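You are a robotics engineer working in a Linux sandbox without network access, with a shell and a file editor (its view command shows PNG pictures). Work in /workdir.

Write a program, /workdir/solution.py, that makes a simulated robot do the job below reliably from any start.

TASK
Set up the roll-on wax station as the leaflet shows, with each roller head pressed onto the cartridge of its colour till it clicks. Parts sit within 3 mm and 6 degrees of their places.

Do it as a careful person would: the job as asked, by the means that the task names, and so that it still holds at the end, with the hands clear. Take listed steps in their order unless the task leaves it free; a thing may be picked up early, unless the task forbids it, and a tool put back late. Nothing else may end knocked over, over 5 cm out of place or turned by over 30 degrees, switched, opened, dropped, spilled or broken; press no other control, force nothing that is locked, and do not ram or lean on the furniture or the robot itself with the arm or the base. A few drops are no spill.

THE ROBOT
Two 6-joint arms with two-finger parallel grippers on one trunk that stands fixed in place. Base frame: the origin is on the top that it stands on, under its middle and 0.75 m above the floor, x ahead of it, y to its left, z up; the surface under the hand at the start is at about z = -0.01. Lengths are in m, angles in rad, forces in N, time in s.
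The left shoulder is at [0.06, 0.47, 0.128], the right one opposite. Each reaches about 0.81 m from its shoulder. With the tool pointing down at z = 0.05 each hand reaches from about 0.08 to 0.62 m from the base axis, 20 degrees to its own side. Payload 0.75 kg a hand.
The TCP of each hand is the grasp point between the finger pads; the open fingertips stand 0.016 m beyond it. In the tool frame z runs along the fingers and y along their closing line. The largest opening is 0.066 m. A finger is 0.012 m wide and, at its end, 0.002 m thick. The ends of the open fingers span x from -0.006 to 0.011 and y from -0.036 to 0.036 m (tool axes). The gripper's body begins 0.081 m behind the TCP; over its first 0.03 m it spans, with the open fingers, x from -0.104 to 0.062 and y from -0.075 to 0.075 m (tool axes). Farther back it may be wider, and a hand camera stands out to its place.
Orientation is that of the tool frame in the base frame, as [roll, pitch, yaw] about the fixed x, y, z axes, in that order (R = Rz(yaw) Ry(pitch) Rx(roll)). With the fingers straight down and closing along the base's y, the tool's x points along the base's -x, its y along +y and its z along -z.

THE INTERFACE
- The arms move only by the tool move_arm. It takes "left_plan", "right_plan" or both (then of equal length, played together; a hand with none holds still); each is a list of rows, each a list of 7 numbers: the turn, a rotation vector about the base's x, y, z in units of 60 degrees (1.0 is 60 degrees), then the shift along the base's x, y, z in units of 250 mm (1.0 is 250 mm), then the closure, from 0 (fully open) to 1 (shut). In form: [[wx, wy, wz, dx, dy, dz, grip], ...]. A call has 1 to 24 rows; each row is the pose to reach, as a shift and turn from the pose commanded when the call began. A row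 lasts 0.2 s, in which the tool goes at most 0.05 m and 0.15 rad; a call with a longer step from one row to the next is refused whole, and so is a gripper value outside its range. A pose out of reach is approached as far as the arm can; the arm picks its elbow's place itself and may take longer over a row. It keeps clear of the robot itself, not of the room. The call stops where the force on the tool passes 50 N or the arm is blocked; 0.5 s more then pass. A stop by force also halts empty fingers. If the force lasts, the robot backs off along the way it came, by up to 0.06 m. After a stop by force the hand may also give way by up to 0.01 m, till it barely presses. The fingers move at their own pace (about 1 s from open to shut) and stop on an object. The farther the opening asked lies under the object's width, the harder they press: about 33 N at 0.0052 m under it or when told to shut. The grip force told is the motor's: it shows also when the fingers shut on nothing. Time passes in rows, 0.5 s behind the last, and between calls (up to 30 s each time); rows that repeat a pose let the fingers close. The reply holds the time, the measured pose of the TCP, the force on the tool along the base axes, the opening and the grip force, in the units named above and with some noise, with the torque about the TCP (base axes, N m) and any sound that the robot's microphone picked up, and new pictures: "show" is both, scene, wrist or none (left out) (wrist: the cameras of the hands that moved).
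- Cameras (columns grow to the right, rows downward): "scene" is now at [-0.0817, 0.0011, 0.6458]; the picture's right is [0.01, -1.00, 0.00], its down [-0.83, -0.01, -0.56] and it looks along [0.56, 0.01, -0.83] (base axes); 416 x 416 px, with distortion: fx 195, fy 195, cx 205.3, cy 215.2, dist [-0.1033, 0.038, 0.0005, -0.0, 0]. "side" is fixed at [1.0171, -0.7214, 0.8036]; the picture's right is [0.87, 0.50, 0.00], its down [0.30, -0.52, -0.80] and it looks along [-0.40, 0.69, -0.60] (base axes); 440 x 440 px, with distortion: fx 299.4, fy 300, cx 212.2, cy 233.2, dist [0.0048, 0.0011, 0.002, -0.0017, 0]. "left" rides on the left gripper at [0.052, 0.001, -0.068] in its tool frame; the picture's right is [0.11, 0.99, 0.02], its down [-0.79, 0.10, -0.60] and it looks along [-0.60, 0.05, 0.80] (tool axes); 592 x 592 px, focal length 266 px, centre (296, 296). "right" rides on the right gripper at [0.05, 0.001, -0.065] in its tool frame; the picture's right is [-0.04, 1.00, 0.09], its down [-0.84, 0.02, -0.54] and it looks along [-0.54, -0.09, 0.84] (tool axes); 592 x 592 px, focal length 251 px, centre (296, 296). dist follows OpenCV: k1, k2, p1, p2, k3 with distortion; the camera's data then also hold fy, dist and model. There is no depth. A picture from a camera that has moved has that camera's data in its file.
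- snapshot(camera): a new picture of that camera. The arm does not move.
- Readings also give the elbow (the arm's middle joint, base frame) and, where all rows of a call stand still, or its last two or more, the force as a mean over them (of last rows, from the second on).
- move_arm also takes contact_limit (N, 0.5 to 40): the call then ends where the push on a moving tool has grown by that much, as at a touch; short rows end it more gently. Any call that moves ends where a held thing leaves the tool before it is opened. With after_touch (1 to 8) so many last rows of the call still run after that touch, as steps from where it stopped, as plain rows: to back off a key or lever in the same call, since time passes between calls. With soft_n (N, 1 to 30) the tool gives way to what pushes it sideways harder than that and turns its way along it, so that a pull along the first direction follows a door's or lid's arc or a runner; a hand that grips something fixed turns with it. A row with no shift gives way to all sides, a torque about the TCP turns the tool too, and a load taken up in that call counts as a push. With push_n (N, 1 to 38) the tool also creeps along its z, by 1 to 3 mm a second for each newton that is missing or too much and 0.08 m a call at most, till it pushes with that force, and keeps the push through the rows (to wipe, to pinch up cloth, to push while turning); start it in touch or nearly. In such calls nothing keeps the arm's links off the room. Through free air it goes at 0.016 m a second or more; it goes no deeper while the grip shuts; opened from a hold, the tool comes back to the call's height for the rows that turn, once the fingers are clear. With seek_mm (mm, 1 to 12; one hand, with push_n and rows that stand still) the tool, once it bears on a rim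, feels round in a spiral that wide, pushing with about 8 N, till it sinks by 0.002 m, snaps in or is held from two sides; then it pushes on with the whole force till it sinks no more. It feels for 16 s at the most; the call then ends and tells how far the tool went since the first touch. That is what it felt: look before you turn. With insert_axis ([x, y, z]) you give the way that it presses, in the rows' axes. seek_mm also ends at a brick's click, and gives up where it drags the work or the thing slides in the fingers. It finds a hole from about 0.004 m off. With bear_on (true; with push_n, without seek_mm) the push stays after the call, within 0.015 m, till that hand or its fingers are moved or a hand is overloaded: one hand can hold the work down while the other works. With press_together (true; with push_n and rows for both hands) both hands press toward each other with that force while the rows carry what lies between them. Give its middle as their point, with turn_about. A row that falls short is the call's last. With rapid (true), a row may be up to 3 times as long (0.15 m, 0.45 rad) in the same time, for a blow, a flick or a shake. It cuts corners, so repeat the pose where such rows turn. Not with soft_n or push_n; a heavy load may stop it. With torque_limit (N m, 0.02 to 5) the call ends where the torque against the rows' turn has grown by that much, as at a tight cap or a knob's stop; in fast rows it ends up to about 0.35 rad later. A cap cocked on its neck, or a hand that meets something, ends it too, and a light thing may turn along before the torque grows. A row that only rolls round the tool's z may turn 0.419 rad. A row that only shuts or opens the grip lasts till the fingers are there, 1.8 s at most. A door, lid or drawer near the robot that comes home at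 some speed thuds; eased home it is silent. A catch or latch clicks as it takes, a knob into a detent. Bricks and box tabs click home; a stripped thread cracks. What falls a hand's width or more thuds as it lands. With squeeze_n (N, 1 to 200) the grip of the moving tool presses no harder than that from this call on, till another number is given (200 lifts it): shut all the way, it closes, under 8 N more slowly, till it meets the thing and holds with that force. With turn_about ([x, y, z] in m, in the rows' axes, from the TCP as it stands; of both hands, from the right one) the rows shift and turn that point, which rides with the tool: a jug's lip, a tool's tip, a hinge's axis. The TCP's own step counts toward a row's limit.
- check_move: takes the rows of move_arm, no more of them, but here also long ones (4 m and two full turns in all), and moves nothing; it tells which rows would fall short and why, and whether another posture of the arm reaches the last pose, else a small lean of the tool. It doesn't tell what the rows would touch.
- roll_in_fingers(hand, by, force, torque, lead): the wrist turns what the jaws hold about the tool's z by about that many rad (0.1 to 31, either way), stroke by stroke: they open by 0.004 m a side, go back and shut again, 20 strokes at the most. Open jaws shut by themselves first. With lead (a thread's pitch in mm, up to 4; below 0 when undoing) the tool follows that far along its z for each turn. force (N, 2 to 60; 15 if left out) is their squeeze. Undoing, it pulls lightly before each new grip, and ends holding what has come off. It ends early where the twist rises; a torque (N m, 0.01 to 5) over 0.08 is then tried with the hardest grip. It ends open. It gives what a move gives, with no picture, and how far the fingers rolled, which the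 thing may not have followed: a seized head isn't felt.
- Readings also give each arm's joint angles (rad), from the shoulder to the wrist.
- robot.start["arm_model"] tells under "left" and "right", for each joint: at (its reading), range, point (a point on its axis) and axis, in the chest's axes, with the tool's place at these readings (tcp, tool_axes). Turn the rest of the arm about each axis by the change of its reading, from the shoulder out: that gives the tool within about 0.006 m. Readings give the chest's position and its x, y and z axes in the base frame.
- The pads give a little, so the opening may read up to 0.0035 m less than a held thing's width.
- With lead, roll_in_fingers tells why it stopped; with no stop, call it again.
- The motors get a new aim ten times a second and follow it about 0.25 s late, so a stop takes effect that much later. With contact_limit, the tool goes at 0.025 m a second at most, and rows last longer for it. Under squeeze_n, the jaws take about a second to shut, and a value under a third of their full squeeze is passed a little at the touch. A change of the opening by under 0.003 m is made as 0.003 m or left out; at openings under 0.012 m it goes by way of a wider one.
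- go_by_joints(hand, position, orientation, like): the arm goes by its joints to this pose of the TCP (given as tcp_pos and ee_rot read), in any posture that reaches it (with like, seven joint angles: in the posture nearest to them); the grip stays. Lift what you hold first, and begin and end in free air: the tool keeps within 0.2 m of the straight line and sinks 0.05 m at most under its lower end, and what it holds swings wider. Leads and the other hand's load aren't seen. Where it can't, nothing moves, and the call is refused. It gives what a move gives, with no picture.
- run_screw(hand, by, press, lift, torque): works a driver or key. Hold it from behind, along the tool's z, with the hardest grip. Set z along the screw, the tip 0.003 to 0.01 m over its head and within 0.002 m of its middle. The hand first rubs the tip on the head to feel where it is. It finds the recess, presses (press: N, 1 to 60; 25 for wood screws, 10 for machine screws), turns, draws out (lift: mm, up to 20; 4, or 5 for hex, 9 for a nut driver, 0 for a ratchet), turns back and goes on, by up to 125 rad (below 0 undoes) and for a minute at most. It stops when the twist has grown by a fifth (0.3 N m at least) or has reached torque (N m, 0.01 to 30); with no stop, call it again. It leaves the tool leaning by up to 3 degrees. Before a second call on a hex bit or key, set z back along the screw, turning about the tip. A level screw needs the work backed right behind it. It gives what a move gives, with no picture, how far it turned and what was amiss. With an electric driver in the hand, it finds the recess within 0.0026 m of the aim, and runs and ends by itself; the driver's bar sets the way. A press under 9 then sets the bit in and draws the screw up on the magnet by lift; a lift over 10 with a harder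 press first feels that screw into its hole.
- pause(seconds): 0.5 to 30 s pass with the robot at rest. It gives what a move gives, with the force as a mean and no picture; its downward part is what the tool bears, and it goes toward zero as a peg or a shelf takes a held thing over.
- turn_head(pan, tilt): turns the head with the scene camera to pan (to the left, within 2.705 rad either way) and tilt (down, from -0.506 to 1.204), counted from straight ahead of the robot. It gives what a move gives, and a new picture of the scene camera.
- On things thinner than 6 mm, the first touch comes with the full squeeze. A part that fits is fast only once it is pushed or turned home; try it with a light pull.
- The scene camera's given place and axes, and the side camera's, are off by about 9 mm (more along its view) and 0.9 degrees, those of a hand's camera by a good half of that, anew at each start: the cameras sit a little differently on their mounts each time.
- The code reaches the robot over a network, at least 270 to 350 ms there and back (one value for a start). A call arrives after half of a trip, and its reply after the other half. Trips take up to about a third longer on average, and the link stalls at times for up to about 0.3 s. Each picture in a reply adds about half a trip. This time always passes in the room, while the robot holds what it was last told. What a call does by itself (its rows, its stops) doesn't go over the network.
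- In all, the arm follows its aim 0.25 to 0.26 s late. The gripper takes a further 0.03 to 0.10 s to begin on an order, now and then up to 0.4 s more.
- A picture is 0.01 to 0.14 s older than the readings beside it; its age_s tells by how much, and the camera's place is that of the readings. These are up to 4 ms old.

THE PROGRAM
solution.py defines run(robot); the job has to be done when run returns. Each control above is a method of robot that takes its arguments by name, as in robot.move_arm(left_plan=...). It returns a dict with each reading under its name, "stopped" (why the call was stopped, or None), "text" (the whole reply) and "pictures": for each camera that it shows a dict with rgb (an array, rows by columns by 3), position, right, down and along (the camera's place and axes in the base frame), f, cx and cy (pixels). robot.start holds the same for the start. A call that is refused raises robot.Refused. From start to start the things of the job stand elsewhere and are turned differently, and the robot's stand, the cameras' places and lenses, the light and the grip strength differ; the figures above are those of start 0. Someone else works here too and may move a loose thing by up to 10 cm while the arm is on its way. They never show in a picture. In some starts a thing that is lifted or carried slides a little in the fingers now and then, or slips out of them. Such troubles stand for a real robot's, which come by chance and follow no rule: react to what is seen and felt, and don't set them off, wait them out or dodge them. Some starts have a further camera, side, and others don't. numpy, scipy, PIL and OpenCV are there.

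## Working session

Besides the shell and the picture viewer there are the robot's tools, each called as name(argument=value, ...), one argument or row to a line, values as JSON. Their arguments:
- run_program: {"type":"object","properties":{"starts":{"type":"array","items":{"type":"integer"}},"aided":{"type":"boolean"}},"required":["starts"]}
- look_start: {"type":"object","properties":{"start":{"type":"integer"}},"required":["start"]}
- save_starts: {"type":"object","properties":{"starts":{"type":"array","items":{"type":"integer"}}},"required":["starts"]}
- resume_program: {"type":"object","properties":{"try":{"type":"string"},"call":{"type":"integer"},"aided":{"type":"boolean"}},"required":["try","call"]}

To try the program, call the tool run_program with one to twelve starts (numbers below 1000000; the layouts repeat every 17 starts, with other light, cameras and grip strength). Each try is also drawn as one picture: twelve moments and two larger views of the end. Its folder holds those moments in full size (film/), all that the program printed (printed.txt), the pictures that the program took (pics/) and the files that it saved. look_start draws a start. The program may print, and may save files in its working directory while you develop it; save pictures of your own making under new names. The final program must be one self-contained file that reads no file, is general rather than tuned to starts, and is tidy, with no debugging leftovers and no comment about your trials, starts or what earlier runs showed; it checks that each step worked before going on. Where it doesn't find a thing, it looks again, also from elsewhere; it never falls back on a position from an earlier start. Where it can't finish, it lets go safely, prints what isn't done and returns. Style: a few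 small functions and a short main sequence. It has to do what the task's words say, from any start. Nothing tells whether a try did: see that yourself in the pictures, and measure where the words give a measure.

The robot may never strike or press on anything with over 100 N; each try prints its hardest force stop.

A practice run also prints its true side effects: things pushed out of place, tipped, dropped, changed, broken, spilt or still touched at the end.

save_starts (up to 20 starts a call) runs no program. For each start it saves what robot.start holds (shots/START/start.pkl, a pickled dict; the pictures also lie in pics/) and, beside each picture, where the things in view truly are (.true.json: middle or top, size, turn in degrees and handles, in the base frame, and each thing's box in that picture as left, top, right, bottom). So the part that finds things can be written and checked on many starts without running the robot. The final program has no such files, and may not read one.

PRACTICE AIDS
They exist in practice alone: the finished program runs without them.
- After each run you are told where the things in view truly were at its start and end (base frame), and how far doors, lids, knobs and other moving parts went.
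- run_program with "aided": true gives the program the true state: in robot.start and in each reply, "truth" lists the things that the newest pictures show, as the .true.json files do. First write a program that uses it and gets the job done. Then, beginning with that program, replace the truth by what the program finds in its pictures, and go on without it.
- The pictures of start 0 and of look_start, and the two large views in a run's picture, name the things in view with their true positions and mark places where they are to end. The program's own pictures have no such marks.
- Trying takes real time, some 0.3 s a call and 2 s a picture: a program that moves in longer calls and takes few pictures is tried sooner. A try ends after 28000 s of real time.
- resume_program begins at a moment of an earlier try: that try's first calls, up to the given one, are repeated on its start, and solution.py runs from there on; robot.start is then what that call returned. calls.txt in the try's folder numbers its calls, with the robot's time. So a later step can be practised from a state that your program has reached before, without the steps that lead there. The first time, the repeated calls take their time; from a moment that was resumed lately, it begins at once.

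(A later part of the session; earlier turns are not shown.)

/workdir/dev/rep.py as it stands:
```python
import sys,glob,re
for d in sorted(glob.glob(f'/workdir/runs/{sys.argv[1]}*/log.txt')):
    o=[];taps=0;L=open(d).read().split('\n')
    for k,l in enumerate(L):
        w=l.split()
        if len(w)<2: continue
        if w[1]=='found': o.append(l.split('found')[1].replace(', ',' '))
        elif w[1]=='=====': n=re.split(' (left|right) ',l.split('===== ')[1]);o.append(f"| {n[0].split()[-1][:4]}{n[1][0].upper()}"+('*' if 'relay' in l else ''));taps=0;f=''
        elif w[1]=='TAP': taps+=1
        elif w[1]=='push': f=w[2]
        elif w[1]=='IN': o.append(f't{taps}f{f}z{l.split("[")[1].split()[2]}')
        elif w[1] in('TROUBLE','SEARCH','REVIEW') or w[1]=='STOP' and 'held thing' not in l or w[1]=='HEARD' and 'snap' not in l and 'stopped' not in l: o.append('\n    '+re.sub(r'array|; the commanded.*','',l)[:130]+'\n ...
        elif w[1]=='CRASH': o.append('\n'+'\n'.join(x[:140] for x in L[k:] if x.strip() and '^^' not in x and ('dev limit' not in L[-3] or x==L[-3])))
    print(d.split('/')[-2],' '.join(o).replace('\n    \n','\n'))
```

```bash
cd /workdir && cat src/b_shapes.py src/c_arm.py src/d_vision.py
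```

```text
# ---------------------------------------------------------------- what the parts look like

class Shape:
    """Edge points and solids of a part about its middle: x is its width, y its depth, z up."""

    def __init__(self, model, scale, colour=None, per_edge=1):
        blocks, marks = MODELS[model]
        self.colour, self.per_edge = colour, per_edge
        self.contrast = 2 if model == "cover" else 6        # grey levels at which an edge counts half
        corners = np.vstack([c for c, _ in blocks]) * scale
        self.size = np.ptp(corners, axis=0)
        self.middle = middle = corners.min(0) + self.size / 2
        self.corners = corners - middle
        self.blocks = [c * scale - middle for c, _ in blocks]
        self.solids, rows = [], []
        for c, (_, radius) in zip(self.blocks, blocks):
            rows += self.block_edges(faces(c), radius * MM * np.max(scale))
            self.solids.append(faces(c) + [0, 0, 0, (0.3 + 0.4 * radius) * MM])
        for c in marks:
            rows += self.mark_edges(c * scale - middle)
        self.points, self.along, self.face_a, self.face_b, self.radius = np.split(
            np.array(rows), [3, 6, 9, 12], axis=1)

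    def spread(self, a, b):
        gap = np.clip(norm(b - a) / self.per_edge, 2 * MM, norm(self.size) ** 0.5 / 50)
        count = max(1, round(norm(b - a) / gap))
        return a + (b - a) * (np.arange(count)[:, None] + 0.5) / count

    def block_edges(self, planes, radius):
        ids = (SIGNS > 0) + [0, 2, 4]
        core = [np.linalg.solve(planes[i, :3], -planes[i, 3] - radius) for i in ids]
        return [np.r_[p, unit(core[j] - core[i]), planes[shared, :3].ravel(), radius]
                for i, j in itertools.combinations(range(8), 2)
                if len(shared := np.intersect1d(ids[i], ids[j])) == 2
                for p in self.spread(core[i], core[j])]

    def mark_edges(self, corners):
        normal = (np.ptp(corners, axis=0) < 1e-9) * np.sign(corners[0])
        return [np.r_[p, unit(b - a), normal, normal, 0]
                for a, b in itertools.combinations(np.unique(corners, axis=0), 2)
                if np.count_nonzero(b - a) == 1 for p in self.spread(a, b)]


def rim(size, z, at=(0, 0)):
    return block(size, z, z, at=at)


def panels(width, z0, z1, depth):
    return [block((width, 0), z0, z1, at=(0, side * depth / 2)) for side in (-1, 1)]


def roller_head(width):
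    ears = [(block((2.2, 11.5), 26, 31.3, at=(side * (width / 2 - 1.1), 0)), 0.5) for side in (-1, 1)]
    return [(block((52, 24), 0, 14), 0.4), (block((52, 24), 14, 26, (1.08 * width - 4.8, 11.5)), 0), *ears], []


# The kit's drawing in mm; its true scale is measured on the dock. Each model lists its solid blocks
# with their edge radius, then its flat marks: rims, windows, labels.
BAYS, SLOT = [(-86, -16), (0, -16), (86, -16)], (0, 36)
MODELS = {
    "dock": ([(block((274, 112), 2.3, 40), 6.8)],
             [rim((66.6, 38.6), 40, bay) for bay in BAYS] + [rim((76.5, 18.5), 40, SLOT)]),
    "carton": ([(block((76, 18), 0, 100), 0)], []),
    "warmer": ([(block((66, 38), 0, 100), 4)], [rim((52.6, 24.6), 100)] + panels(13.1, 38.6, 82.9, 38)),
    "cartridge": ([(block((52, 24), 0, 100), 3), (block((46, 18), 96, 110), 2.2)], panels(38.5, 9.4, 50.3, 24)),
    "wide head": roller_head(46), "medium head": roller_head(29), "narrow head": roller_head(16),
    "cover": ([(block((58.4, 30.2), 1, 55.6), 0)], []),
}

# How each kind of part is fitted, in the leaflet's order. In mm: the height at which its foot rests
# in the holder, how far it slides to get there, how far above that it is clear of the station, and
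# how far down on it the fingertips may reach. In N: the hardest squeeze and the hardest push.
Fitting = namedtuple("Fitting", "holder rest depth hover holds squeeze push")
FITTINGS = {
    "carton": Fitting("dock", 15.5, 24.5, 52, (74, 40), 3, 4),
    "warmer": Fitting("dock", 15.5, 24.5, 52, (82, 40), 200, 12),
    "cartridge": Fitting("warmer", 15.5, 84.5, 112, (87.5, 42), 200, 45),
    "head": Fitting("cartridge", 103, 7, 35, (3,), 200, 45),
    "cover": Fitting("warmer", 100, 34.3, 76, (34, 15), 18, 5),
}
TALL = ("carton", "warmer", "cartridge")
# Parts that may need a firm press from above: where the fingertips bear on them, and how far apart.
PRESSED_AT = {"cartridge": (110, 0), "head": (20.5, 17)}


# ---------------------------------------------------------------- the arms

SHOULDERS = {"left": [0.06, 0.47, 0.128], "right": [0.06, -0.47, 0.128]}
LINKS = np.array([[0, 0, 0], [0, 0, 0], [0.05955, 0, 0.3], [0, 0, 0.3], [0, 0, 0], [0, 0, 0.19975]])
AXES = [2, 1, 1, 2, 1, 2]
LOWEST, HIGHEST = np.array([[-2.0, -1.2, 0.5, -2.0, 0.35, -2.9], [2.0, 1.12, 2.8, 2.0, 2.08, 2.9]])
STIFFNESS = np.array([43, 265, 227, 78, 37, 10.4])      # N m / rad
FULLY_OPEN = 0.066
ELBOW_ROOM = 0.25                                       # from the shoulder's axis


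def chain(q):
    """The frames of the six joints about the shoulder; the last is the tool's."""
    frames = [np.eye(4)]
    for angle, link, axis in zip(np.moveaxis(q, -1, 0), LINKS, AXES):
        T = np.zeros(angle.shape + (4, 4)) + shift(link)
        a, b = (axis + 1) % 3, (axis + 2) % 3
        T[..., a, a] = T[..., b, b] = np.cos(angle)
        T[..., b, a], T[..., a, b] = np.sin(angle), -np.sin(angle)
        frames.append(frames[-1] @ T)
    return np.array(frames[1:])


def solve_joints(T):
    """Joint angles for tool poses about the shoulder, elbow up; NaN where they are too far."""
    x, y, z = np.moveaxis(T[..., :3, 3] - T[..., :3, :3] @ LINKS[5], -1, 0)
    upper, fore, crank = norm(LINKS[2]), norm(LINKS[3]), np.arctan2(LINKS[2, 0], LINKS[2, 2])
    cos = (x * x + y * y + z * z - upper ** 2 - fore ** 2) / (2 * upper * fore)
    bend = np.arccos(np.where(abs(cos) < 1, cos, np.nan))
    lean = np.arctan2(np.hypot(x, y), z) - np.arctan2(fore * np.sin(bend), upper + fore * cos)
    q = np.stack([np.arctan2(y, x), lean - crank, bend + crank] + [0 * x] * 3, -1)
    W = chain(q)[2][..., :3, :3].swapaxes(-1, -2) @ T[..., :3, :3]
    q[..., 3:] = np.stack([np.arctan2(W[..., 1, 2], W[..., 0, 2]), np.arccos(W[..., 2, 2].clip(-1, 1)),
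                           np.arctan2(W[..., 2, 1], -W[..., 2, 0])], -1)
    return q


def in_range(q, extra=0.0):
    return ((q > LOWEST - extra) & (q < HIGHEST + extra)).all(-1)


def torques(frames, point, force):
    """What each joint bears of a force at a point."""
    return dot(np.cross(point - frames[:, :3, 3], force), frames[range(6), :3, AXES])


def lag(q, heading):
    """How far a command has to lead the soft joints: their sag, and their friction on this heading."""
    frames = chain(q)
    elbow, wrist, tool = (torques(frames, frames[i, :3, 3], Z) for i in (2, 3, 5))
    sag = np.array([0, elbow[1] + wrist[1] + tool[1], 2 * wrist[2], 3.1 * tool[3], 2 * tool[4], 0])
    return (sag + heading * [0.3, 0.08 + 0.52 * abs(sag[1]), 0.42, 0.1, 0.11, 0.25]) * DEG


class Arm:
    """One arm, moved by its true joint angles. `errors` holds what the calibration found:
    six joint offsets, the camera's shift and turn on its bracket, the shoulder's shift and turn."""

    def __init__(self, robot, side):
        self.robot, self.side, self.reply = robot, side, robot.start
        self.errors, self.heading, self.bias = np.zeros(18), np.zeros(6), np.zeros(6)
        self.opening, self.held, self.in_hand, self.width = FULLY_OPEN, None, None, 0
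        self.mounts, self.camera, self.droop = [], None, 0
        self.aim, self.goal, self.effort, self.clicked = self.reading(), self.angles(), np.zeros(6), False

    def ask(self, control, **arguments):
        try:
            return getattr(self.robot, control)(**arguments)
        except self.robot.Refused as refusal:
            raise Trouble(f"{control} was refused: {refusal}") from refusal

    def read(self, name):
        return np.array(self.reply[f"{self.side}_{name}"])

    def reading(self):
        return shift(self.read("tcp_pos")) @ turn(Rotation.from_euler("xyz", self.read("ee_rot")).as_rotvec())

    def angles(self):
        signs = [-1 if self.side == "left" else 1, 1] * 3
        return self.read("joint angles")[[0, 1, 3, 4, 5, 6]] * np.take(signs, [0, 1, 1, 0, 1, 0])

    def base(self):
        return moved(shift(SHOULDERS[self.side] - Z * self.droop), self.errors[12:])

    def correction(self, q):
        """What turns a pose as read, at these joint readings, into the true one."""
        return self.base() @ chain(q + self.errors[:6])[5] @ inv(shift(SHOULDERS[self.side]) @ chain(q)[5])

    def tool(self):
        return self.correction(self.angles()) @ self.reading()

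    def joints(self, T):
        return solve_joints(inv(self.base()) @ T)

    def pose(self, q):
        return self.base() @ chain(q)[5]

    def lead(self, q, extra):
        return shift(SHOULDERS[self.side]) @ chain(q - self.errors[:6] + lag(q, self.heading) + extra)[5]

    def command(self, q, effort):
        """The pose to ask for so that the joints come to rest at q."""
        self.heading = np.clip(self.heading + (q + effort - self.goal - self.effort) / (0.06 * DEG), -1, 1)
        self.goal, self.effort = q, effort
        return self.lead(q, self.bias + effort)

    def plan(self, aims):
        rows = [[*np.roll(difference(self.aim, aim), 3) / np.repeat([60 * DEG, 0.25], 3), 1 - self.opening / FULLY_OPEN]
                for aim in aims]
        return {self.side + "_plan": np.array(rows).tolist()}

    def cramped(self, tools):
        """Whether the robot would keep the hand from these poses, as too close to its own body."""
        inward = (SHOULDERS[self.side] - tools[-1][:3, 3]) * [1, 1, 0]
        if norm(inward) > ELBOW_ROOM:
            return False
        aims = [shift(unit(inward) * 3 * MM) @ self.lead(self.joints(T), 0) for T in tools]
        text = self.ask("check_move", **self.plan(aims))["text"]
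        return "body" in text or "no clear posture" in text

    def jump(self, q):
        """An absolute command, which also makes the commanded pose known again after a stop."""
        aim = self.command(q, np.zeros(6))
        self.reply = self.ask("go_by_joints", hand=self.side, position=aim[:3, 3].tolist(),
                              orientation=Rotation.from_matrix(aim[:3, :3]).as_euler("xyz").tolist())
        self.aim = aim

    def play(self, poses, **options):
        aims = []
        for last, pose in zip([self.aim] + poses, poses):
            count = 1 + int(max(apart(last, pose) / [0.048, 0.128]))
            aims += [moved(last, difference(last, pose) * (i + 1) / count) for i in range(count)]
        for first in range(0, len(aims), 24):
            self.reply = self.ask("move_arm", **self.plan(aims[first:first + 24]), **options)
            self.aim = aims[first:first + 24][-1]
            self.clicked |= any(sound in self.reply["text"] for sound in ("click", "snap"))
            HEARD(self)  #DEV
            if self.reply["stopped"] or "out of reach" in self.reply["text"]:
                return self.fell_short(self.reply["stopped"])

    def fell_short(self, stopped):
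        """Go on from where a move has ended; it counts as failed unless it was only just out of reach."""
        LOG("STOP", stopped, self.read("wrist_force"), self.read("grip_width"), self.tool()[:3, 3])  #DEV
        failed = stopped or any(apart(self.pose(self.goal), self.tool()) > [0.01, 0.1])
        self.aim = self.reading()
        self.take_stock()
        with contextlib.suppress(Trouble):
            self.jump(self.goal)
        if failed:
            raise Trouble(f"the {self.side} arm {stopped or 'could not reach its goal'}")

    def follow(self, path, speed=1.0, effort=np.zeros(6), rows=1):
        """Go along path(s), joint angles for s from 0 to 1, easing in and out, and build up an effort."""
        for count in itertools.count(rows):
            s = np.linspace(0, 1, count + 1)
            qs = path(s - np.sin(2 * np.pi * s) / 16)
            if np.isnan(qs).any():
                raise Trouble(f"the way is out of the {self.side} arm's reach")
            steps = np.diff(self.pose(qs), axis=0)
            shifts, turns = norm(steps[:, :3, 3], axis=1), norm(steps[:, :3, :3], axis=(1, 2))
            if shifts.max() < 0.038 * speed and turns.max() < 0.17 * speed:
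                break
        aims = [self.command(q, e) for q, e in zip(qs[1:], np.linspace(self.effort, effort, count + 1)[1:])]
        self.play(aims + aims[-1:])

    def swing(self, q, speed=1.0):
        start = self.goal
        self.follow(lambda s: start + np.outer(s, q - start), speed)

    def line(self, T, speed=0.5, force=0 * Z, point=0 * Z, rows=1):
        """Go straight to a pose, and end up bearing with a force on what touches the given point."""
        start, effort = self.pose(self.goal), torques(self.base() @ chain(self.joints(T)), point, force) / STIFFNESS
        step = difference(start, T)
        self.follow(lambda s: self.joints(np.array([moved(start, step * t) for t in s])), speed, effort, rows)

    def take_stock(self, learn=0.0):
        """Go on from where the joints really are; in free air, learn a share of what they missed."""
        now = self.joints(self.tool())
        self.bias = np.clip(self.bias + learn * (self.goal - now), -0.5 * DEG, 0.5 * DEG)
        self.goal, self.heading = now, np.zeros(6)

    def relax(self):
        """Stop pressing, and stay where the joints are."""
        self.take_stock()
        self.effort = np.zeros(6)
        step = difference(self.aim, self.command(self.goal, self.effort))
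        self.play([moved(self.aim, step * share) for share in (0.25, 0.5, 0.75, 1)])

    def settle(self, within, point=0 * Z, tries=3):
        """In free air, trim the command till a point that rides on the tool is level with its goal."""
        goal = self.goal
        for _ in range(tries):
            if norm((apply(self.tool(), point) - apply(self.pose(goal), point)) * [1, 1, 0.3]) < within:
                return
            self.take_stock(0.25)
            self.swing(goal)

    def carry(self, T, speed=0.3, force=0 * Z, rows=1):
        """Like line, for the pose of the part in the hand."""
        self.line(T @ inv(self.in_hand), speed, force, T[:3, 3], rows)

    def load(self):
        return self.tool() @ self.in_hand

    def grip(self, opening, **options):
        self.opening = min(opening, FULLY_OPEN)
        self.play([self.aim] * 3, **options)


# ---------------------------------------------------------------- pictures and edge fitting

GREY_BLUE_GREEN = np.float32([[0.17, 0.17, 0.17], [-1.5, 0.3, 1.2], [-0.5, 0.5, 0]])
HUES = {"purple": (122, 153, 30), "yellow": (14, 32, 140), "pink": (157, 179, 60), "green": (45, 80, 85)}


def tinted(rgb, colour, strictness=1.0):
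    """The saturation of the pixels that have one of the kit's colours, 0 elsewhere."""
    low, high, saturation = HUES[colour]
    hsv = cv2.cvtColor(np.uint8(rgb), cv2.COLOR_RGB2HSV)
    return cv2.inRange(hsv, (low, int(saturation * strictness), 35), (high, 255, 255)) & hsv[..., 1]


def fingers(opening):
    """The two fingers in the tool frame, each as two blocks that narrow toward their outer ridge."""
    sections = {16: (2.5, 7.5, 5, 0, 3), -40: (0, 26, 10, 5, 23), -78: (0, 28, 12, 11, 31)}

    def corner(side, x, outer, z):
        middle, inner_width, outer_width, inner_y, outer_y = sections[z]
        return [middle + x * (outer_width if outer else inner_width),
                side * (opening / 2 / MM + (outer_y if outer else inner_y)), z]

    return [MM * np.array([corner(side, x, y == side, ends[int(z > 0)]) for x, y, z in SIGNS])
            for side in (-1, 1) for ends in ((-40, 16), (-78, -40))]


class View:
    """A new picture from an arm's hand camera, with a mask of what the fingers leave free."""

    def __init__(self, arm):
        picture = arm.ask("snapshot", camera=arm.side)["pictures"][arm.side]
        self.arm, self.q, self.rgb, self.f = arm, arm.angles(), np.asarray(picture["rgb"], np.uint8), picture["f"]
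        self.centre = np.array([picture["cx"], picture["cy"]]) - 0.5
        axes = Rotation.from_matrix(np.transpose([picture[k] for k in ("right", "down", "along")]))
        self.as_read = shift(picture["position"]) @ turn(axes.as_rotvec())
        self.locate()
        arm.mounts.append(difference(np.eye(4), inv(arm.reading()) @ self.as_read))
        self.tool = arm.correction(self.q) @ self.as_read @ inv(moved(np.eye(4), np.median(arm.mounts, 0)))
        on_tool = inv(self.tool) @ self.pose
        arm.camera = on_tool[:3, 3]
        small = cv2.resize(self.rgb, None, fx=0.25, fy=0.25)
        grid = np.indices(small.shape[:2])[::-1].reshape(2, -1).T * 4 + 1.5
        mask = hidden(apply(on_tool, self.rays(grid)), on_tool[None, :3, 3],
                      map(faces, fingers(arm.read("grip_width")))).reshape(small.shape[:2]).astype(np.uint8)
        mask = cv2.dilate(mask, np.ones((25, 25))) & (small.max(2) < 70) | cv2.erode(mask, np.ones((13, 13)))
        self.free = np.pad(cv2.dilate(mask, np.ones((3, 3)))[1:-1, 1:-1] == 0, 1)

    def locate(self):
        self.pose = self.arm.correction(self.q) @ self.as_read @ moved(np.eye(4), self.arm.errors[6:12])
        self.eye = self.pose[:3, 3]
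        return self.pose

    def rays(self, pixels):
        return np.c_[(pixels - self.centre) / self.f, np.ones(len(pixels))]

    def pixels(self, points):
        c = (points - self.eye) @ self.pose[:3, :3]
        return (c[..., :2] / np.maximum(c[..., 2:], 1e-4) * self.f + self.centre).astype(np.float32)

    def shows(self, points):
        cell = np.clip(self.pixels(points) / 4, 0, len(self.free) - 1).astype(int)
        return self.free[cell[..., 1], cell[..., 0]]

    def edges(self, colour):
        """For pixels at a sharp edge (with a colour: one that borders on it), the normal of the plane
        through the camera and that edge, shortened the farther the pixel is from the edge."""
        image, (height, width) = self.rgb @ GREY_BLUE_GREEN.T, self.rgb.shape[:2]
        image[..., 1:] = cv2.GaussianBlur(image[..., 1:], (0, 0), 1)
        sharp = 8 * (cv2.GaussianBlur(image, (0, 0), 1) - 0.6 * cv2.GaussianBlur(image, (0, 0), 2))
        dx, dy = (cv2.Sobel(sharp, cv2.CV_32F, *order) for order in ((1, 0), (0, 1)))
        grain = np.median(np.hypot(dx, dy)[::4, ::4].max(2)[self.free])
        lines = cv2.Canny(dx.astype(np.int16), dy.astype(np.int16), 1.7 * grain, 2.7 * grain, L2gradient=True)
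        if colour:
            lines[cv2.dilate(tinted(self.rgb, colour), np.ones((7, 7))) == 0] = 0
        near = np.maximum(1 - (np.minimum(cv2.distanceTransform(~lines, cv2.DIST_L2, 3), 9) / 3.6) ** 2, 0)
        angle = np.arctan2(*(cv2.GaussianBlur(t.sum(2), (0, 0), 1.5) for t in (2 * dx * dy, dx * dx - dy * dy))) / 2
        rays = self.rays(np.indices((height, width))[::-1].reshape(2, -1).T).reshape(height, width, 3)
        normals = unit(np.cross(rays, np.dstack([-np.sin(angle), np.cos(angle), 0 * angle]))) @ self.pose[:3, :3].T
        return np.float32(normals * near[..., None])

    def sample(self, points, image=None):
        """The picture's values at a two-dimensional array of points."""
        return cv2.remap(self.rgb if image is None else image, self.pixels(points), None,
                         cv2.INTER_LINEAR, borderMode=cv2.BORDER_REPLICATE)


def outline(shape, T, views, solids):
    """The edge points that the views would show of a shape at pose T: view, place, normal, direction."""
    eyes = np.array([view.eye for view in views])
    ray = unit(shape.points - apply(inv(T), eyes)[:, None])
    a, b = -dot(ray, shape.face_a), -dot(ray, shape.face_b)
    across, outward = np.cross(shape.along, ray), unit(shape.face_a + shape.face_b)
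    grazed, sharp = np.minimum(a, b) < 0.2, shape.radius[:, 0] < 1.3 * MM
    seen = (np.maximum(a, b) > 0.03) & (norm(across, axis=-1) > 0.2) & (grazed | sharp)
    across = unit(across) * np.where(dot(across, outward) < 0, -1, 1)[..., None]
    points = apply(T, shape.points + shape.radius * np.where(grazed[..., None], across, outward))
    seen &= np.array([view.shows(p) for view, p in zip(views, points)])
    seen[seen] = ~hidden(points[seen], eyes[np.nonzero(seen)[0]], [s @ inv(T) for s in shape.solids] + list(solids))
    view, point = np.nonzero(seen)
    return view, points[seen], across[seen] @ T[:3, :3].T, shape.along[point] @ T[:3, :3].T


def measure(shape, T, views, solids, reach):
    """Seek an edge within reach of each outline point: view, place, normal, offset, pixel size, clearness,
    and how much the point counts, which is little where the picture is bleached white."""
    which, points, across, along = outline(shape, T, views, solids)
    pixel = norm(points - np.array([view.eye for view in views])[which], axis=1) / 280
    step, t = np.maximum(reach / 8, pixel / 2), np.arange(-9, 10)
    grid = (points[:, None, None] + (across * step[:, None])[:, None, None] * t[:, None]
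            + (along * pixel[:, None])[:, None, None] * np.arange(-2, 3)[:, None, None])
    strips = np.zeros(grid.shape, np.float32)
    for i in np.unique(which):
        strips[which == i] = views[i].sample(grid[which == i].reshape(-1, 95, 3)).reshape(-1, 5, 19, 3)
    slopes = strips[:, :, 2:] - strips[:, :, :-2]
    g, rows = norm(slopes.mean(1), axis=-1), np.arange(len(points))
    peaks = (g[:, 1:-1] >= g[:, 2:]) & (g[:, 1:-1] >= g[:, :-2])
    j = (peaks * g[:, 1:-1] ** 0.6 * np.exp(-t[2:-2] ** 2 / 32)).argmax(1) + 1
    before, peak, after = g[rows, j - 1], g[rows, j], g[rows, j + 1]
    offset = (j - 8 + np.clip((after - before) / (2 * (2 * peak - before - after) + 1e-6), -0.5, 0.5)) * step
    peak = np.maximum(peak - norm(slopes[rows, :, j].std(1), axis=-1), 0)
    clear, profiles = peak ** 2 / (peak ** 2 + shape.contrast ** 2), strips.mean(1)
    if shape.colour and len(points):
        clear *= np.where(tinted(profiles, shape.colour, 0.5).any(1), 1, 0.2)
    bleached = profiles[:, 4:-4].min((1, 2)) > 240
    return which, points, across, offset, pixel, clear, np.where(bleached, np.maximum(clear, 0.2), 1)


def fit(shape, start, views, solids=(), reaches=(6, 4, 3, 2, 1, 1), doubt=(10, 10, 10, 15, 15, 15), about=None):
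    """Pull a shape onto the edges in the views. doubt tells in mm and degrees how far it may have
    shifted and turned along the axes of the pose `about`. Returns the new pose and, view by view,
    how many outline points found their edge and how many there are."""
    about = start if about is None else about
    T, x, prior = start, np.zeros(6), (np.repeat([MM, DEG], 3) * doubt) ** -2
    for reach in np.array(reaches) * MM:
        which, points, across, offset, pixel, clear, counts = measure(shape, T, views, solids, reach)
        across = across @ about[:3, :3]
        J = np.c_[across, np.cross(apply(inv(about), points) - x[:3], across)]
        weight = 0.3 * clear / (np.maximum(pixel / 2 + 0.1 * MM, reach / 3) ** 2 + offset ** 2)
        x += np.linalg.solve(J.T @ (J * weight[:, None]) + np.diag(prior), J.T @ (weight * offset) - prior * x)
        T = about @ moved(np.eye(4), x) @ inv(about) @ start
    found = np.bincount(which, clear * np.exp(-(offset / (pixel + 0.3 * MM)) ** 2 / 2), len(views))
    return T, found, np.bincount(which, counts, len(views))
```

```bash
cd /workdir && cat src/g_plan.py; cat dev/show.sh; cat dev/ed.py; ls dev
```

```text
# ---------------------------------------------------------------- planning

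HAND = [block((58, 150), -115, -81, at=(-4, 0)), block((50, 44), -140, -82, at=(-83, 0)),
        block((26, 20), -95, -64, at=(51, 0)), block((70, 56), -200, -115)]
LIMBS = {1: fill(block((110, 90), 150, 335, at=(35, 0)), 0.05), 2: fill(block((60, 80), -25, 325), 0.04)}
PINCH, TIPS = np.array([2, 0, 10]) * MM, np.array([[-5, 0, 16], [10, 0, 16]]) * MM
SLACK, BACK_OFF, LIFT = 0.016, 0.06, 0.05
SHOULDER_ZONES = np.float32([faces(block((290, 290), 0, 120, at=(60, y))) for y in (-470, 470)])
DETOUR = 2          # cost of putting a part down on its way
Grip = namedtuple("Grip", "tool width opening cost")        # tool: the tool's pose in the part's frame
Move = namedtuple("Move", "arm grip target cost")


@functools.cache
def hand_points(opening):
    gaps = [0.007, 0.015] * 2 + [0.018] * len(HAND)
    return np.vstack([fill(c, gap) for c, gap in zip(fingers(min(opening, FULLY_OPEN)) + HAND, gaps)])


def room(arm, q, on_tool, solids):
    """The clearance of an arm, and of points that ride on its tool, at each row of joint angles."""
    frames = arm.base() @ chain(q)
    return np.min([clearance(points @ frames[i, :, :3, :3].swapaxes(1, 2) + frames[i, :, None, :3, 3], solids).min(1)
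                   for i, points in [*LIMBS.items(), (5, on_tool)]], 0)


@functools.cache
def grips(part):
    """All the ways to hold a part: by its broad faces or its narrow ones, with the hand at any angle."""
    found, solids, heights = [], [faces(c) for c in part.shape.blocks], part.fitting.holds
    for height, shy, axis, angle in itertools.product(heights, (0, 3.5), (Y, -Y, X, -X), np.arange(0, 360, 6) * DEG):
        along, width = turn(axis * angle)[:3, 2], abs(axis) @ part.shape.size
        tool = frame(-along * shy * MM, along, np.cross(axis, along)) @ shift(-PINCH)
        tool[2, 3] += height * MM * part.scale - part.shape.middle[2] - apply(tool, TIPS)[:, 2].min()
        if (width < FULLY_OPEN + 0.5 * MM and (not shy or axis[0] and part.colour)
                and clearance(apply(tool, hand_points(width + SLACK)), solids).min() > -0.5 * MM):
            cost = 2 * abs(axis[0]) + heights.index(height) + 0.3 * shy
            found.append(Grip(tool, width, min(width + SLACK, FULLY_OPEN), cost))
    return found


def odd_grips(part):
    """Random grips for a part in a tight spot: shallow, off its middle, askew, or with little slack."""
    found, solids, body = [], [faces(c) for c in part.shape.blocks], part.shape.blocks[0]
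    for axis in random.choice([Y, -Y, X, -X], 15000):
        along, width = turn(axis * random.uniform(0, 2 * np.pi))[:3, 2], abs(axis) @ part.shape.size
        pinch = random.uniform(body.min(0) + 5 * MM, body.max(0) - 5 * MM) * (1 - abs(axis))
        askew = random.uniform(-1, 1, 3) * [40, 0, 15] * random.random() * DEG
        tool = frame(pinch, along, np.cross(axis, along)) @ turn(askew) @ shift(Y * random.normal(0, 2 * MM) - PINCH)
        opening = min(round(width + random.uniform(0.007, 0.02) + 0.02 * norm(askew), 3), FULLY_OPEN)
        if width < FULLY_OPEN + 0.5 * MM and (part.pose @ tool)[2, 2] < -0.4:
            gap = clearance(apply(tool, hand_points(opening)), solids).min()
            if gap > min(1 * MM, (opening - width) / 2 - 1.5 * MM):
                found.append(Grip(tool, width, opening, 6 * norm(askew) + 6 * MM / (gap + 2 * MM)))
    return found


def grip_costs(arm, options, pose, solids, lift=LIFT):
    """For each grip, how awkward it is for the arm to take or leave a part at a pose; inf if it cannot."""
    tools = pose @ np.array([grip.tool for grip in options])
    stops = [tools @ shift(-Z * BACK_OFF * s) for s in (0, 0.4, 1)] + [shift(Z * lift * s) @ tools for s in (0.4, 1)]
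    q, costs = arm.joints(np.stack(stops, 1)), np.full(len(tools), np.inf)
    for i in np.flatnonzero(in_range(q).all(1) & (tools[:, 2, 2] < -0.4) & (np.ptp(q, axis=1).max(1) < 1.5)):
        gap = room(arm, q[i], hand_points(options[i].opening), solids).min()
        if gap > 1 * MM:
            strain = 0.05 / (0.05 + np.minimum(q[i] - LOWEST, HIGHEST - q[i]).min()) + 0.2 / (q[i, :, 2].min() - 0.35)
            lever = norm(apply(tools[i], PINCH)[:2] - pose[:2, 3])
            costs[i] = options[i].cost + 4 * (1 + tools[i, 2, 2]) + 6 * MM / (gap + MM) + strain + lever / 0.04
    return costs


def fitting_costs(arm, part, home, solids):
    """Like grip_costs, for the part's place: held by its broad faces, with the camera looking down its side."""
    apt = [grip.width == part.shape.size[1] and abs(apply(grip.tool, arm.camera)[0]) > part.shape.size[0] / 2 + 0.016
           and grip.tool[2, 2] < -0.6 for grip in grips(part)]
    return grip_costs(arm, grips(part), home, solids, part.fitting.hover * MM) + np.where(apt, 0, np.inf)


def cheapest(part, takes, leaves):
    """The best move, from the costs of taking {arm: costs} and of leaving [(arm, target, costs)]."""
    moves = [Move(arm, grips(part)[np.argmin(takes[arm] + costs)], target, np.min(takes[arm] + costs))
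             for arm, target, costs in leaves]
    return min(moves, key=lambda move: move.cost)


def leans(part):
    """How a part may be tipped when it is let go: upright, nearly so if it rocks back, or on a side."""
    return np.array([0 * X, 19 * X, 109 * X] if part.kind == "head" else [0 * X, 90 * X, 90 * Y]) * DEG


def rocked(part, pose):
    """Where a part comes to stand that is let go on an edge of its foot."""
    if not 0.9 < pose[2, 2] < 0.99:
        return pose
    edge = apply(pose, -np.sign(pose[2, :3]) * [0, 1, 1] * part.shape.size / 2)
    return swung(pose[:3, 2], Z, edge) @ pose


def free_spots(scene, part, lean):
    """Poses with this lean in which the part could be put down well clear of everything."""
    others, body = np.float32([faces(c) for c in scene.blocks(part)]), fill(part.shape.blocks[0], 0.015)
    draws = np.random.default_rng(len(part.setbacks)).uniform([-0.38, -0.24, 0, 0], [0.38, 0.13, 2, 2], (8000, 4))
    for *spot, yaw, way_round in draws:
        rest = turn(Z * np.pi * yaw) @ turn(lean) @ turn(Z * np.pi * int(way_round))
        corners = apply(rest, part.shape.corners)
        beyond = (abs(corners[:, :2] + spot) - np.array([0.42, 0.15]) * part.scale).max(1)
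        if beyond.max() < -0.01 or beyond.min() > 0.01:
            pose = scene.table @ shift([*spot, BOARD * (beyond[0] < 0) - corners[:, 2].min()]) @ rest
            roomy = all(norm(pose[:2, 3] - shoulder[:2]) > ELBOW_ROOM for shoulder in SHOULDERS.values())
            if roomy and pose[0, 3] > 0.13 and clearance(apply(pose, body), others).min() > 0.02:
                yield pose


def taking_costs(arm, part, options, solids):
    """Like grip_costs, where the part is now; grips like those that have failed cost more."""
    costs, tools = grip_costs(arm, options, part.pose, solids), np.array([grip.tool for grip in options])
    costs[np.argsort(costs)[150:]] = np.inf
    for i in np.flatnonzero(costs < np.inf):
        if arm.cramped([part.pose @ tools[i] @ shift(-Z * back) for back in (BACK_OFF, 0)]):
            costs[i] = np.inf
    return costs + sum(3 * np.exp(-10 * norm(tools - move.grip.tool, axis=(1, 2)) ** 2)
                       for move in part.setbacks if move.arm is arm)


def takes_and_fits(scene, part):
    """The costs of taking a part where it is, and of fitting it in its place either way round."""
    solids, homes = scene.obstacles(part), [part.home(), part.home() @ turn(Z * np.pi)]
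    return ({arm: taking_costs(arm, part, grips(part), solids) for arm in scene.arms},
            [(arm, home, fitting_costs(arm, part, home, solids)) for arm in scene.arms for home in homes])


def direct_move(scene, part):
    return cheapest(part, *takes_and_fits(scene, part))


def plan_move(scene, part):
    """The next move for a part: straight to its place if that is handy, else to a better spot on the table."""
    def costs_at(pose):
        return {arm: grip_costs(arm, grips(part), pose, np.vstack([solids, SHOULDER_ZONES])) for arm in scene.arms}

    solids, (takes, fits) = scene.obstacles(part), takes_and_fits(scene, part)
    best = direct = cheapest(part, takes, fits)
    least = min(costs.min() for _, _, costs in fits) + min(costs.min() for costs in takes.values())
    if direct.cost > least + DETOUR + 1:
        ways, leaves = leans(part)[:1 if part.pose[2, 2] > 0.9 else None], fits
        spots = [(T, costs_at(T), costs_at(rocked(part, T)))
                 for lean in ways for T in itertools.islice(free_spots(scene, part, lean), 40 if lean[1] else 120)]
        for _ in ways:
            onward = [DETOUR + (T is not rocked(part, T)) + cheapest(part, again, leaves).cost for T, _, again in spots]
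            leaves = fits + [(arm, T, there[arm] + cost) for (T, there, _), cost in zip(spots, onward) for arm in there]
        best = cheapest(part, takes, leaves)
    return (best, best.cost == direct.cost) if best.cost < np.inf else (plan_rescue(scene, part), False)


def plan_rescue(scene, part):
    """A move that only gets a part out of a tight spot, to be put down wherever its grip allows."""
    options, solids = grips(part) + odd_grips(part), scene.obstacles(part)
    takes = {arm: taking_costs(arm, part, options, solids) for arm in scene.arms}
    arm = min(takes, key=lambda arm: takes[arm].min())
    if takes[arm].min() == np.inf:
        raise Trouble("neither hand can get at it")
    return Move(arm, options[takes[arm].argmin()], None, takes[arm].min())


def plan_press(scene, part):
    """An arm, and a tool pose in the part's frame at which its fingertips bear on the part from above."""
    (height, opening), solids = np.multiply(PRESSED_AT[part.kind], MM * part.scale), scene.obstacles(part)
    for lean, arm, yaw in itertools.product((0, 12, -12, 24, -24), scene.arms, (0, np.pi)):
        downward = turn(Z * yaw) @ turn(Y * (180 + lean) * DEG)
        tool = shift(Z * height - part.shape.middle) @ downward @ shift(-TIPS.mean(0))
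        q = arm.joints(np.array([shift(Z * z) @ part.pose @ tool for z in (LIFT, 0, -part.off_home(part.pose)[1])]))
        if in_range(q).all() and room(arm, q, hand_points(opening), solids).min() > 1 * MM:
            return arm, tool, opening
    raise Trouble("neither hand can press on it")


def riding(arm):
    """Points of the hand and of what it holds, in the tool frame."""
    if not arm.held:
        return hand_points(arm.opening)
    return np.vstack([hand_points(arm.width)] + [apply(arm.in_hand, fill(c, 0.012)) for c in arm.held.shape.blocks])


def plan_retreat(scene, arm):
    """A pose in free air: straight up with a part in the hand and straight back without, as far as the arm can."""
    tool, options = arm.tool(), []
    for way in (Z if arm.held else -tool[:3, 2], unit(Z + (SHOULDERS[arm.side] - tool[:3, 3]) * [1, 1, 0])):
        tools = np.array([shift(way * length) @ tool for length in np.arange(0, 0.13, 0.01)])
        q = arm.joints(tools)
        gaps = room(arm, q[:1 + np.cumprod(in_range(q[1:], 0.1)).sum()], riding(arm), scene.obstacles(None))
        options.append((min(gaps.max(), 0.01), tools[np.minimum(gaps, 0.03).argmax()]))
    return max(options, key=lambda pair: pair[0])[1]


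def plan_put_down(scene, arm):
    """A free spot for the part in the hand, upright if the grip allows."""
    solids = np.vstack([scene.obstacles(None), SHOULDER_ZONES])
    for lean in [*leans(arm.held), Y * np.pi / 2, X * np.pi]:
        for spot in itertools.islice(free_spots(scene, arm.held, lean), random.integers(100), None):
            q = arm.joints(np.array([spot, shift(Z * LIFT) @ spot]) @ inv(arm.in_hand))
            if in_range(q).all() and room(arm, q, hand_points(arm.width + SLACK), solids).min() > 0:
                return spot
    raise Trouble("there is no spot to put it down")


def plan_way(scene, arm, goal):
    """A curve in joint space from where the arm is to the goal that keeps clear of everything."""
    on_tool, solids, start, s = riding(arm), scene.obstacles(None), arm.goal, np.linspace(0, 1, 50)
    if not (in_range(goal, 0.1) and room(arm, goal[None], on_tool, solids)[0] > 0):
        raise Trouble(f"the {arm.side} arm cannot get there")
    for attempt in range(800):
        size, ramp = min(attempt / 60, 1), s * (0.06 if attempt < 400 else 0.02)
        knots = np.linspace(start, goal, 4)
        knots[1:3] += size * (random.normal(0, 0.25, (2, 6)) - np.outer(random.random(2), [0, 0.8, 0.3, 0, -0.6, 0]))
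        knots[1:3] += min(attempt, 1) * np.outer(random.random(2) * [-1, 1], goal - start) / 3
        way = BPoly(knots[:, None], [0, 1])
        q = way(s)
        if in_range(q[3:], 0.11).all():
            gaps = room(arm, q, on_tool, solids)
            if (gaps > np.minimum(0.025, np.minimum(gaps[0] + ramp, gaps[-1] + ramp[::-1])) - 2 * MM).all():
                return way
    raise Trouble(f"there is no clear way for the {arm.side} arm")


def plan_look(scene, arm, point, earlier, distance):
    """Joint angles for a close look at a point, from another side than the earlier views."""
    tilts = Rotation.from_rotvec(random.normal(0, 0.45, (600, 3)) * [1, 1, 0])
    turns = tilts * Rotation.from_rotvec(np.outer(random.uniform(-np.pi, np.pi, 600), Z))
    tools = np.tile(shift(point), (600, 1, 1))
    tools[:, :3, :3] = turns.as_matrix() * [-1, 1, -1]
    tools[:, :3, 3] -= dot(tools[:, :3, :3], random.uniform([0, 0, distance], [0.03, 0, distance + 0.06], (600, 1, 3)))
    q, eyes = arm.joints(tools), tools[:, :3, :3] @ arm.camera + tools[:, :3, 3]
    alike = sum(np.exp(6 * (unit(eyes - point) @ unit(view.eye - point) - 1)) for view in earlier)
    blocked = hidden(eyes, point + 0.04 * unit(eyes - point), scene.opaque(None))
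    costs = 4 * alike + 0.5 * abs(q - arm.goal).max(1) + 8 * norm(eyes - point, axis=1) + 3 * blocked
    solids = np.vstack([scene.obstacles(None), SHOULDER_ZONES])
    apt = in_range(q) & (tools[:, 2, 3] > 0.135) & (norm(tools[:, :2, 3] - SHOULDERS[arm.side][:2], axis=1) > 0.18)
    for i in np.argsort(costs):
        if apt[i] and room(arm, q[i:i + 1], hand_points(arm.opening), solids)[0] > 0.03:
            return q[i]
    raise Trouble(f"the {arm.side} hand cannot get a look at it")
#!/bin/bash
# show.sh [run|-] t0 t1
r=$1; [ "$r" = "-" ] && r=$(ls /workdir/runs | tail -1); echo $r
awk -v a=${2:-0} -v b=${3:-99999} '$1>=a && $1<=b' /workdir/runs/$r*/log.txt | grep -v "fit dock" | sed 's/yellow //; s/pink //; s/green //; s/  */ /g; s/\[ /[/g; s/\.0\]/]/g' | cut -c1-${W:-170}
def sub(f,*pairs):
    p=[x for x in __import__('glob').glob(f'/workdir/src/{f}*.py')][0];s=open(p).read()
    for a,b in zip(pairs[::2],pairs[1::2]):
        if isinstance(a,tuple):
            i=s.index(a[0]);j=s.index(a[1],i+1) if a[1] else len(s);s=s[:i]+b+s[j:]
        else:
            assert s.count(a)==1,(s.count(a),a);s=s.replace(a,b)
    open(p,'w').write(s)
__pycache__
build.py
cal.py
crops.py
det.py
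detall.sh
devsol.py
dims.py
dims2.py
drawblocks.py
e1.py
ed.py
evdrops.py
evdrops2.py
evneg.py
exp_insert.py
exp_tight.py
expo.py
fitkin.py
ih2.py
ih3.py
ih4.py
ih5.py
ihlist.py
ihtest.py
kin.py
lib.py
mem.py
mkdrops.py
mkneg.py
mkres.py
mock.py
mont.py
probe_grip.py
pushes.py
rep.py
repic.py
sfm.py
show.sh
slides.py
survopt.py
sv.py
t.py
```

```bash
cd /workdir && python3 dev/rep.py 035; grep -n "TROUBLE\|=====" runs/035_start55/log.txt | cut -c1-170
```

```text
035_start51  [85 67 71 71 80 76 74 68 67 68 81 79 71] | cartL t1f4z0.77 | warmL t1f11z0.29 | warmL t1f7z-0.12 | warmR t1f11z0.13 | cartR t1f18z0.31 | cartL t1f11z51.7 
    583 TROUBLE pink cartridge it has not come home in its place
    | cartL t0f27z4.3 
    661 TROUBLE pink cartridge it is not seen to sit in its place after it was pressed
    | cartL t0f12z0.25 
    720 TROUBLE pink cartridge it is not seen to sit in its place after it was pressed
    t0f12z1.3 | cartR* | cartR* | cartR t1f20z0.9 | headR* | headL 
    1071 TROUBLE yellow head it is no longer where it was seen
    1126 SEARCH NEAR yellow head [0.14 0.08 0] (([0.14, 0.08, 0.01]), ([0.01, -0.01, 1]), 76)
    | headL t2f7z0.24 | headR t2f3z1.4 | headR t2f3z1.6 | coveR t1f5z0.47 | coveL t1f5z0.01 | coveL* | coveL* | coveL t1f5z0.26
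035_start52  [79 73 83 75 80 72 84 82 78 86 82 75 74] | cartL t1f4z0.18 | warmL t1f11z0.07 | warmL t1f7z0.37 | warmL t1f7z0.41 | cartR t1f22z26.2 
    524 TROUBLE yellow cartridge it has not come home in its place
    | cartL t0f27z0.52 | cartR t2f22z36.1 
    694 TROUBLE pink cartridge it has not come home in its place
    | cartR t0f36z1.4 | cartR* | cartR* | cartR t1f14z65.4 
    980 TROUBLE green cartridge it has not come home in its place
    | cartR t0f22z0.17 | headR t3f26z0.96 | headR t3f23z0.89 | headR t3f23z0.92 | coveR t1f5z-0.09 | coveL t1f5z0.55 | coveL t3f5z0.48
035_start53  [89 66 81 70 81 70 84 83 78 80 84 77 76] | cartL t1f4z-0.2 | warmL t1f11z0.44 | warmL t1f11z0.24 | warmL t1f11z0.6 | cartR t2f23z0.66 | cartR t2f20z0.57 | cartR t2f14z0.96 | headR t3f15z1.2 | headR* | headR t3f27z0.99 | headR t3f23z0.68 | coveR t1f5z0.65 | coveR t3f5z0.29 | coveL 
    1301 TROUBLE cover it is no longer where it was seen
    1358 SEARCH NEAR cover [0.29 0.16 0.03] (([0.34, 0.11, 0.03]), ([-0.01, 0.01, 1]), 82)
    | coveL t1f5z0.44
035_start54  [78 70 77 67 81 72 88 86 84 84 79 74 71] | cartL t1f4z0.08 | warmR t1f11z0.45 | warmL t1f7z0.26 | warmL t1f7z0.08 | cartL t2f7z1.1 | cartR t2f7z0.32 | cartR t1f7z0.36 | headR t3f23z-0.06 | headR t3f23z1.3 | headR t3f28z0.82 | coveR t2f5z-0.46 | coveL t2f5z0.16 | coveL t7f5z-0.12
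035_start55  [83 76 76 75 89 76 84 83 78 72 82 80 80] | cartL t1f4z0.02 | warmR t1f7z0.19 | warmL t1f11z0.62 | warmL t1f12z1.0 | cartR t2f19z0.74 
    560 TROUBLE yellow cartridge it has not come home in its place
    | cartL t2f45z11.2 
    686 TROUBLE yellow cartridge it has not come home in its place
    708 TROUBLE table the warmer is no longer in its place
    t2f45z11.6 
    777 SEARCH NEAR warmer [0.29 0.06 0.07] False
    857 SEARCH NEAR yellow cartridge [0.3 0.06 0.17] False
    857 TROUBLE warmer it is not in sight
    894 SEARCH TABLE
    | warmL 
    1163 TROUBLE warmer it tipped in the fingers when it was pushed
    1181 TROUBLE recover something is in the way where it was to be put down
    1207 TROUBLE recover something is in the way where it was to be put down
    | warmL 
1420 CRASH dev limit
035_start56  [82 67 80 66 82 71 87 79 77 83 85 74 73] | cartL t1f4z0.15 | warmL t1f11z0.54 | warmL t1f7z0.62 | warmL t2f7z0.54 | cartR t1f22z1.1 | cartR t1f35z0.77 | cartR* | cartR* | cartR t1f35z0.04 | headR t3f23z0.8 | headR* | headR t3f27z0.56 | headR 
    1238 TROUBLE green head it is no longer where it was seen
    1298 SEARCH NEAR green head [0.29 -0.27 0.01] (([0.22, -0.23, 0.01]), ([-0, -0.01, 1]), 74)
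    | headR t2f19z1 | coveR 
    1622 TROUBLE cover it does not go into its seat
    | coveR t2f5z0.64 | coveR t2f5z0.74 | coveL t2f5z0.06
3:120 ===== carton left direct cost 1.5 width 0.017 tilt [12.0 12.1]
25:235 ===== warmer right direct cost 2.7 width 0.037 tilt [30.0 29.9]
46:322 ===== warmer left direct cost 2.2 width 0.037 tilt [12.2 12.2]
67:392 ===== warmer left direct cost 0.9 width 0.037 tilt [6.2 6.2]
89:457 ===== yellow cartridge right direct cost 3.5 width 0.023 tilt [30.1 29.9]
133:560 TROUBLE yellow cartridge it has not come home in its place
134:567 ===== yellow cartridge left direct cost 4.2 width 0.023 tilt [6.5 6.2]
184:686 TROUBLE yellow cartridge it has not come home in its place
187:708 TROUBLE table the warmer is no longer in its place
193:857 TROUBLE warmer it is not in sight
203:1011 ===== warmer left direct cost 2.3 width 0.037 tilt [1.5 30.8]
271:1163 TROUBLE warmer it tipped in the fingers when it was pushed
275:1181 TROUBLE recover something is in the way where it was to be put down
279:1207 TROUBLE recover something is in the way where it was to be put down
281:1240 ===== warmer left direct cost 0.9 width 0.037 tilt [6.5 6.8]
```

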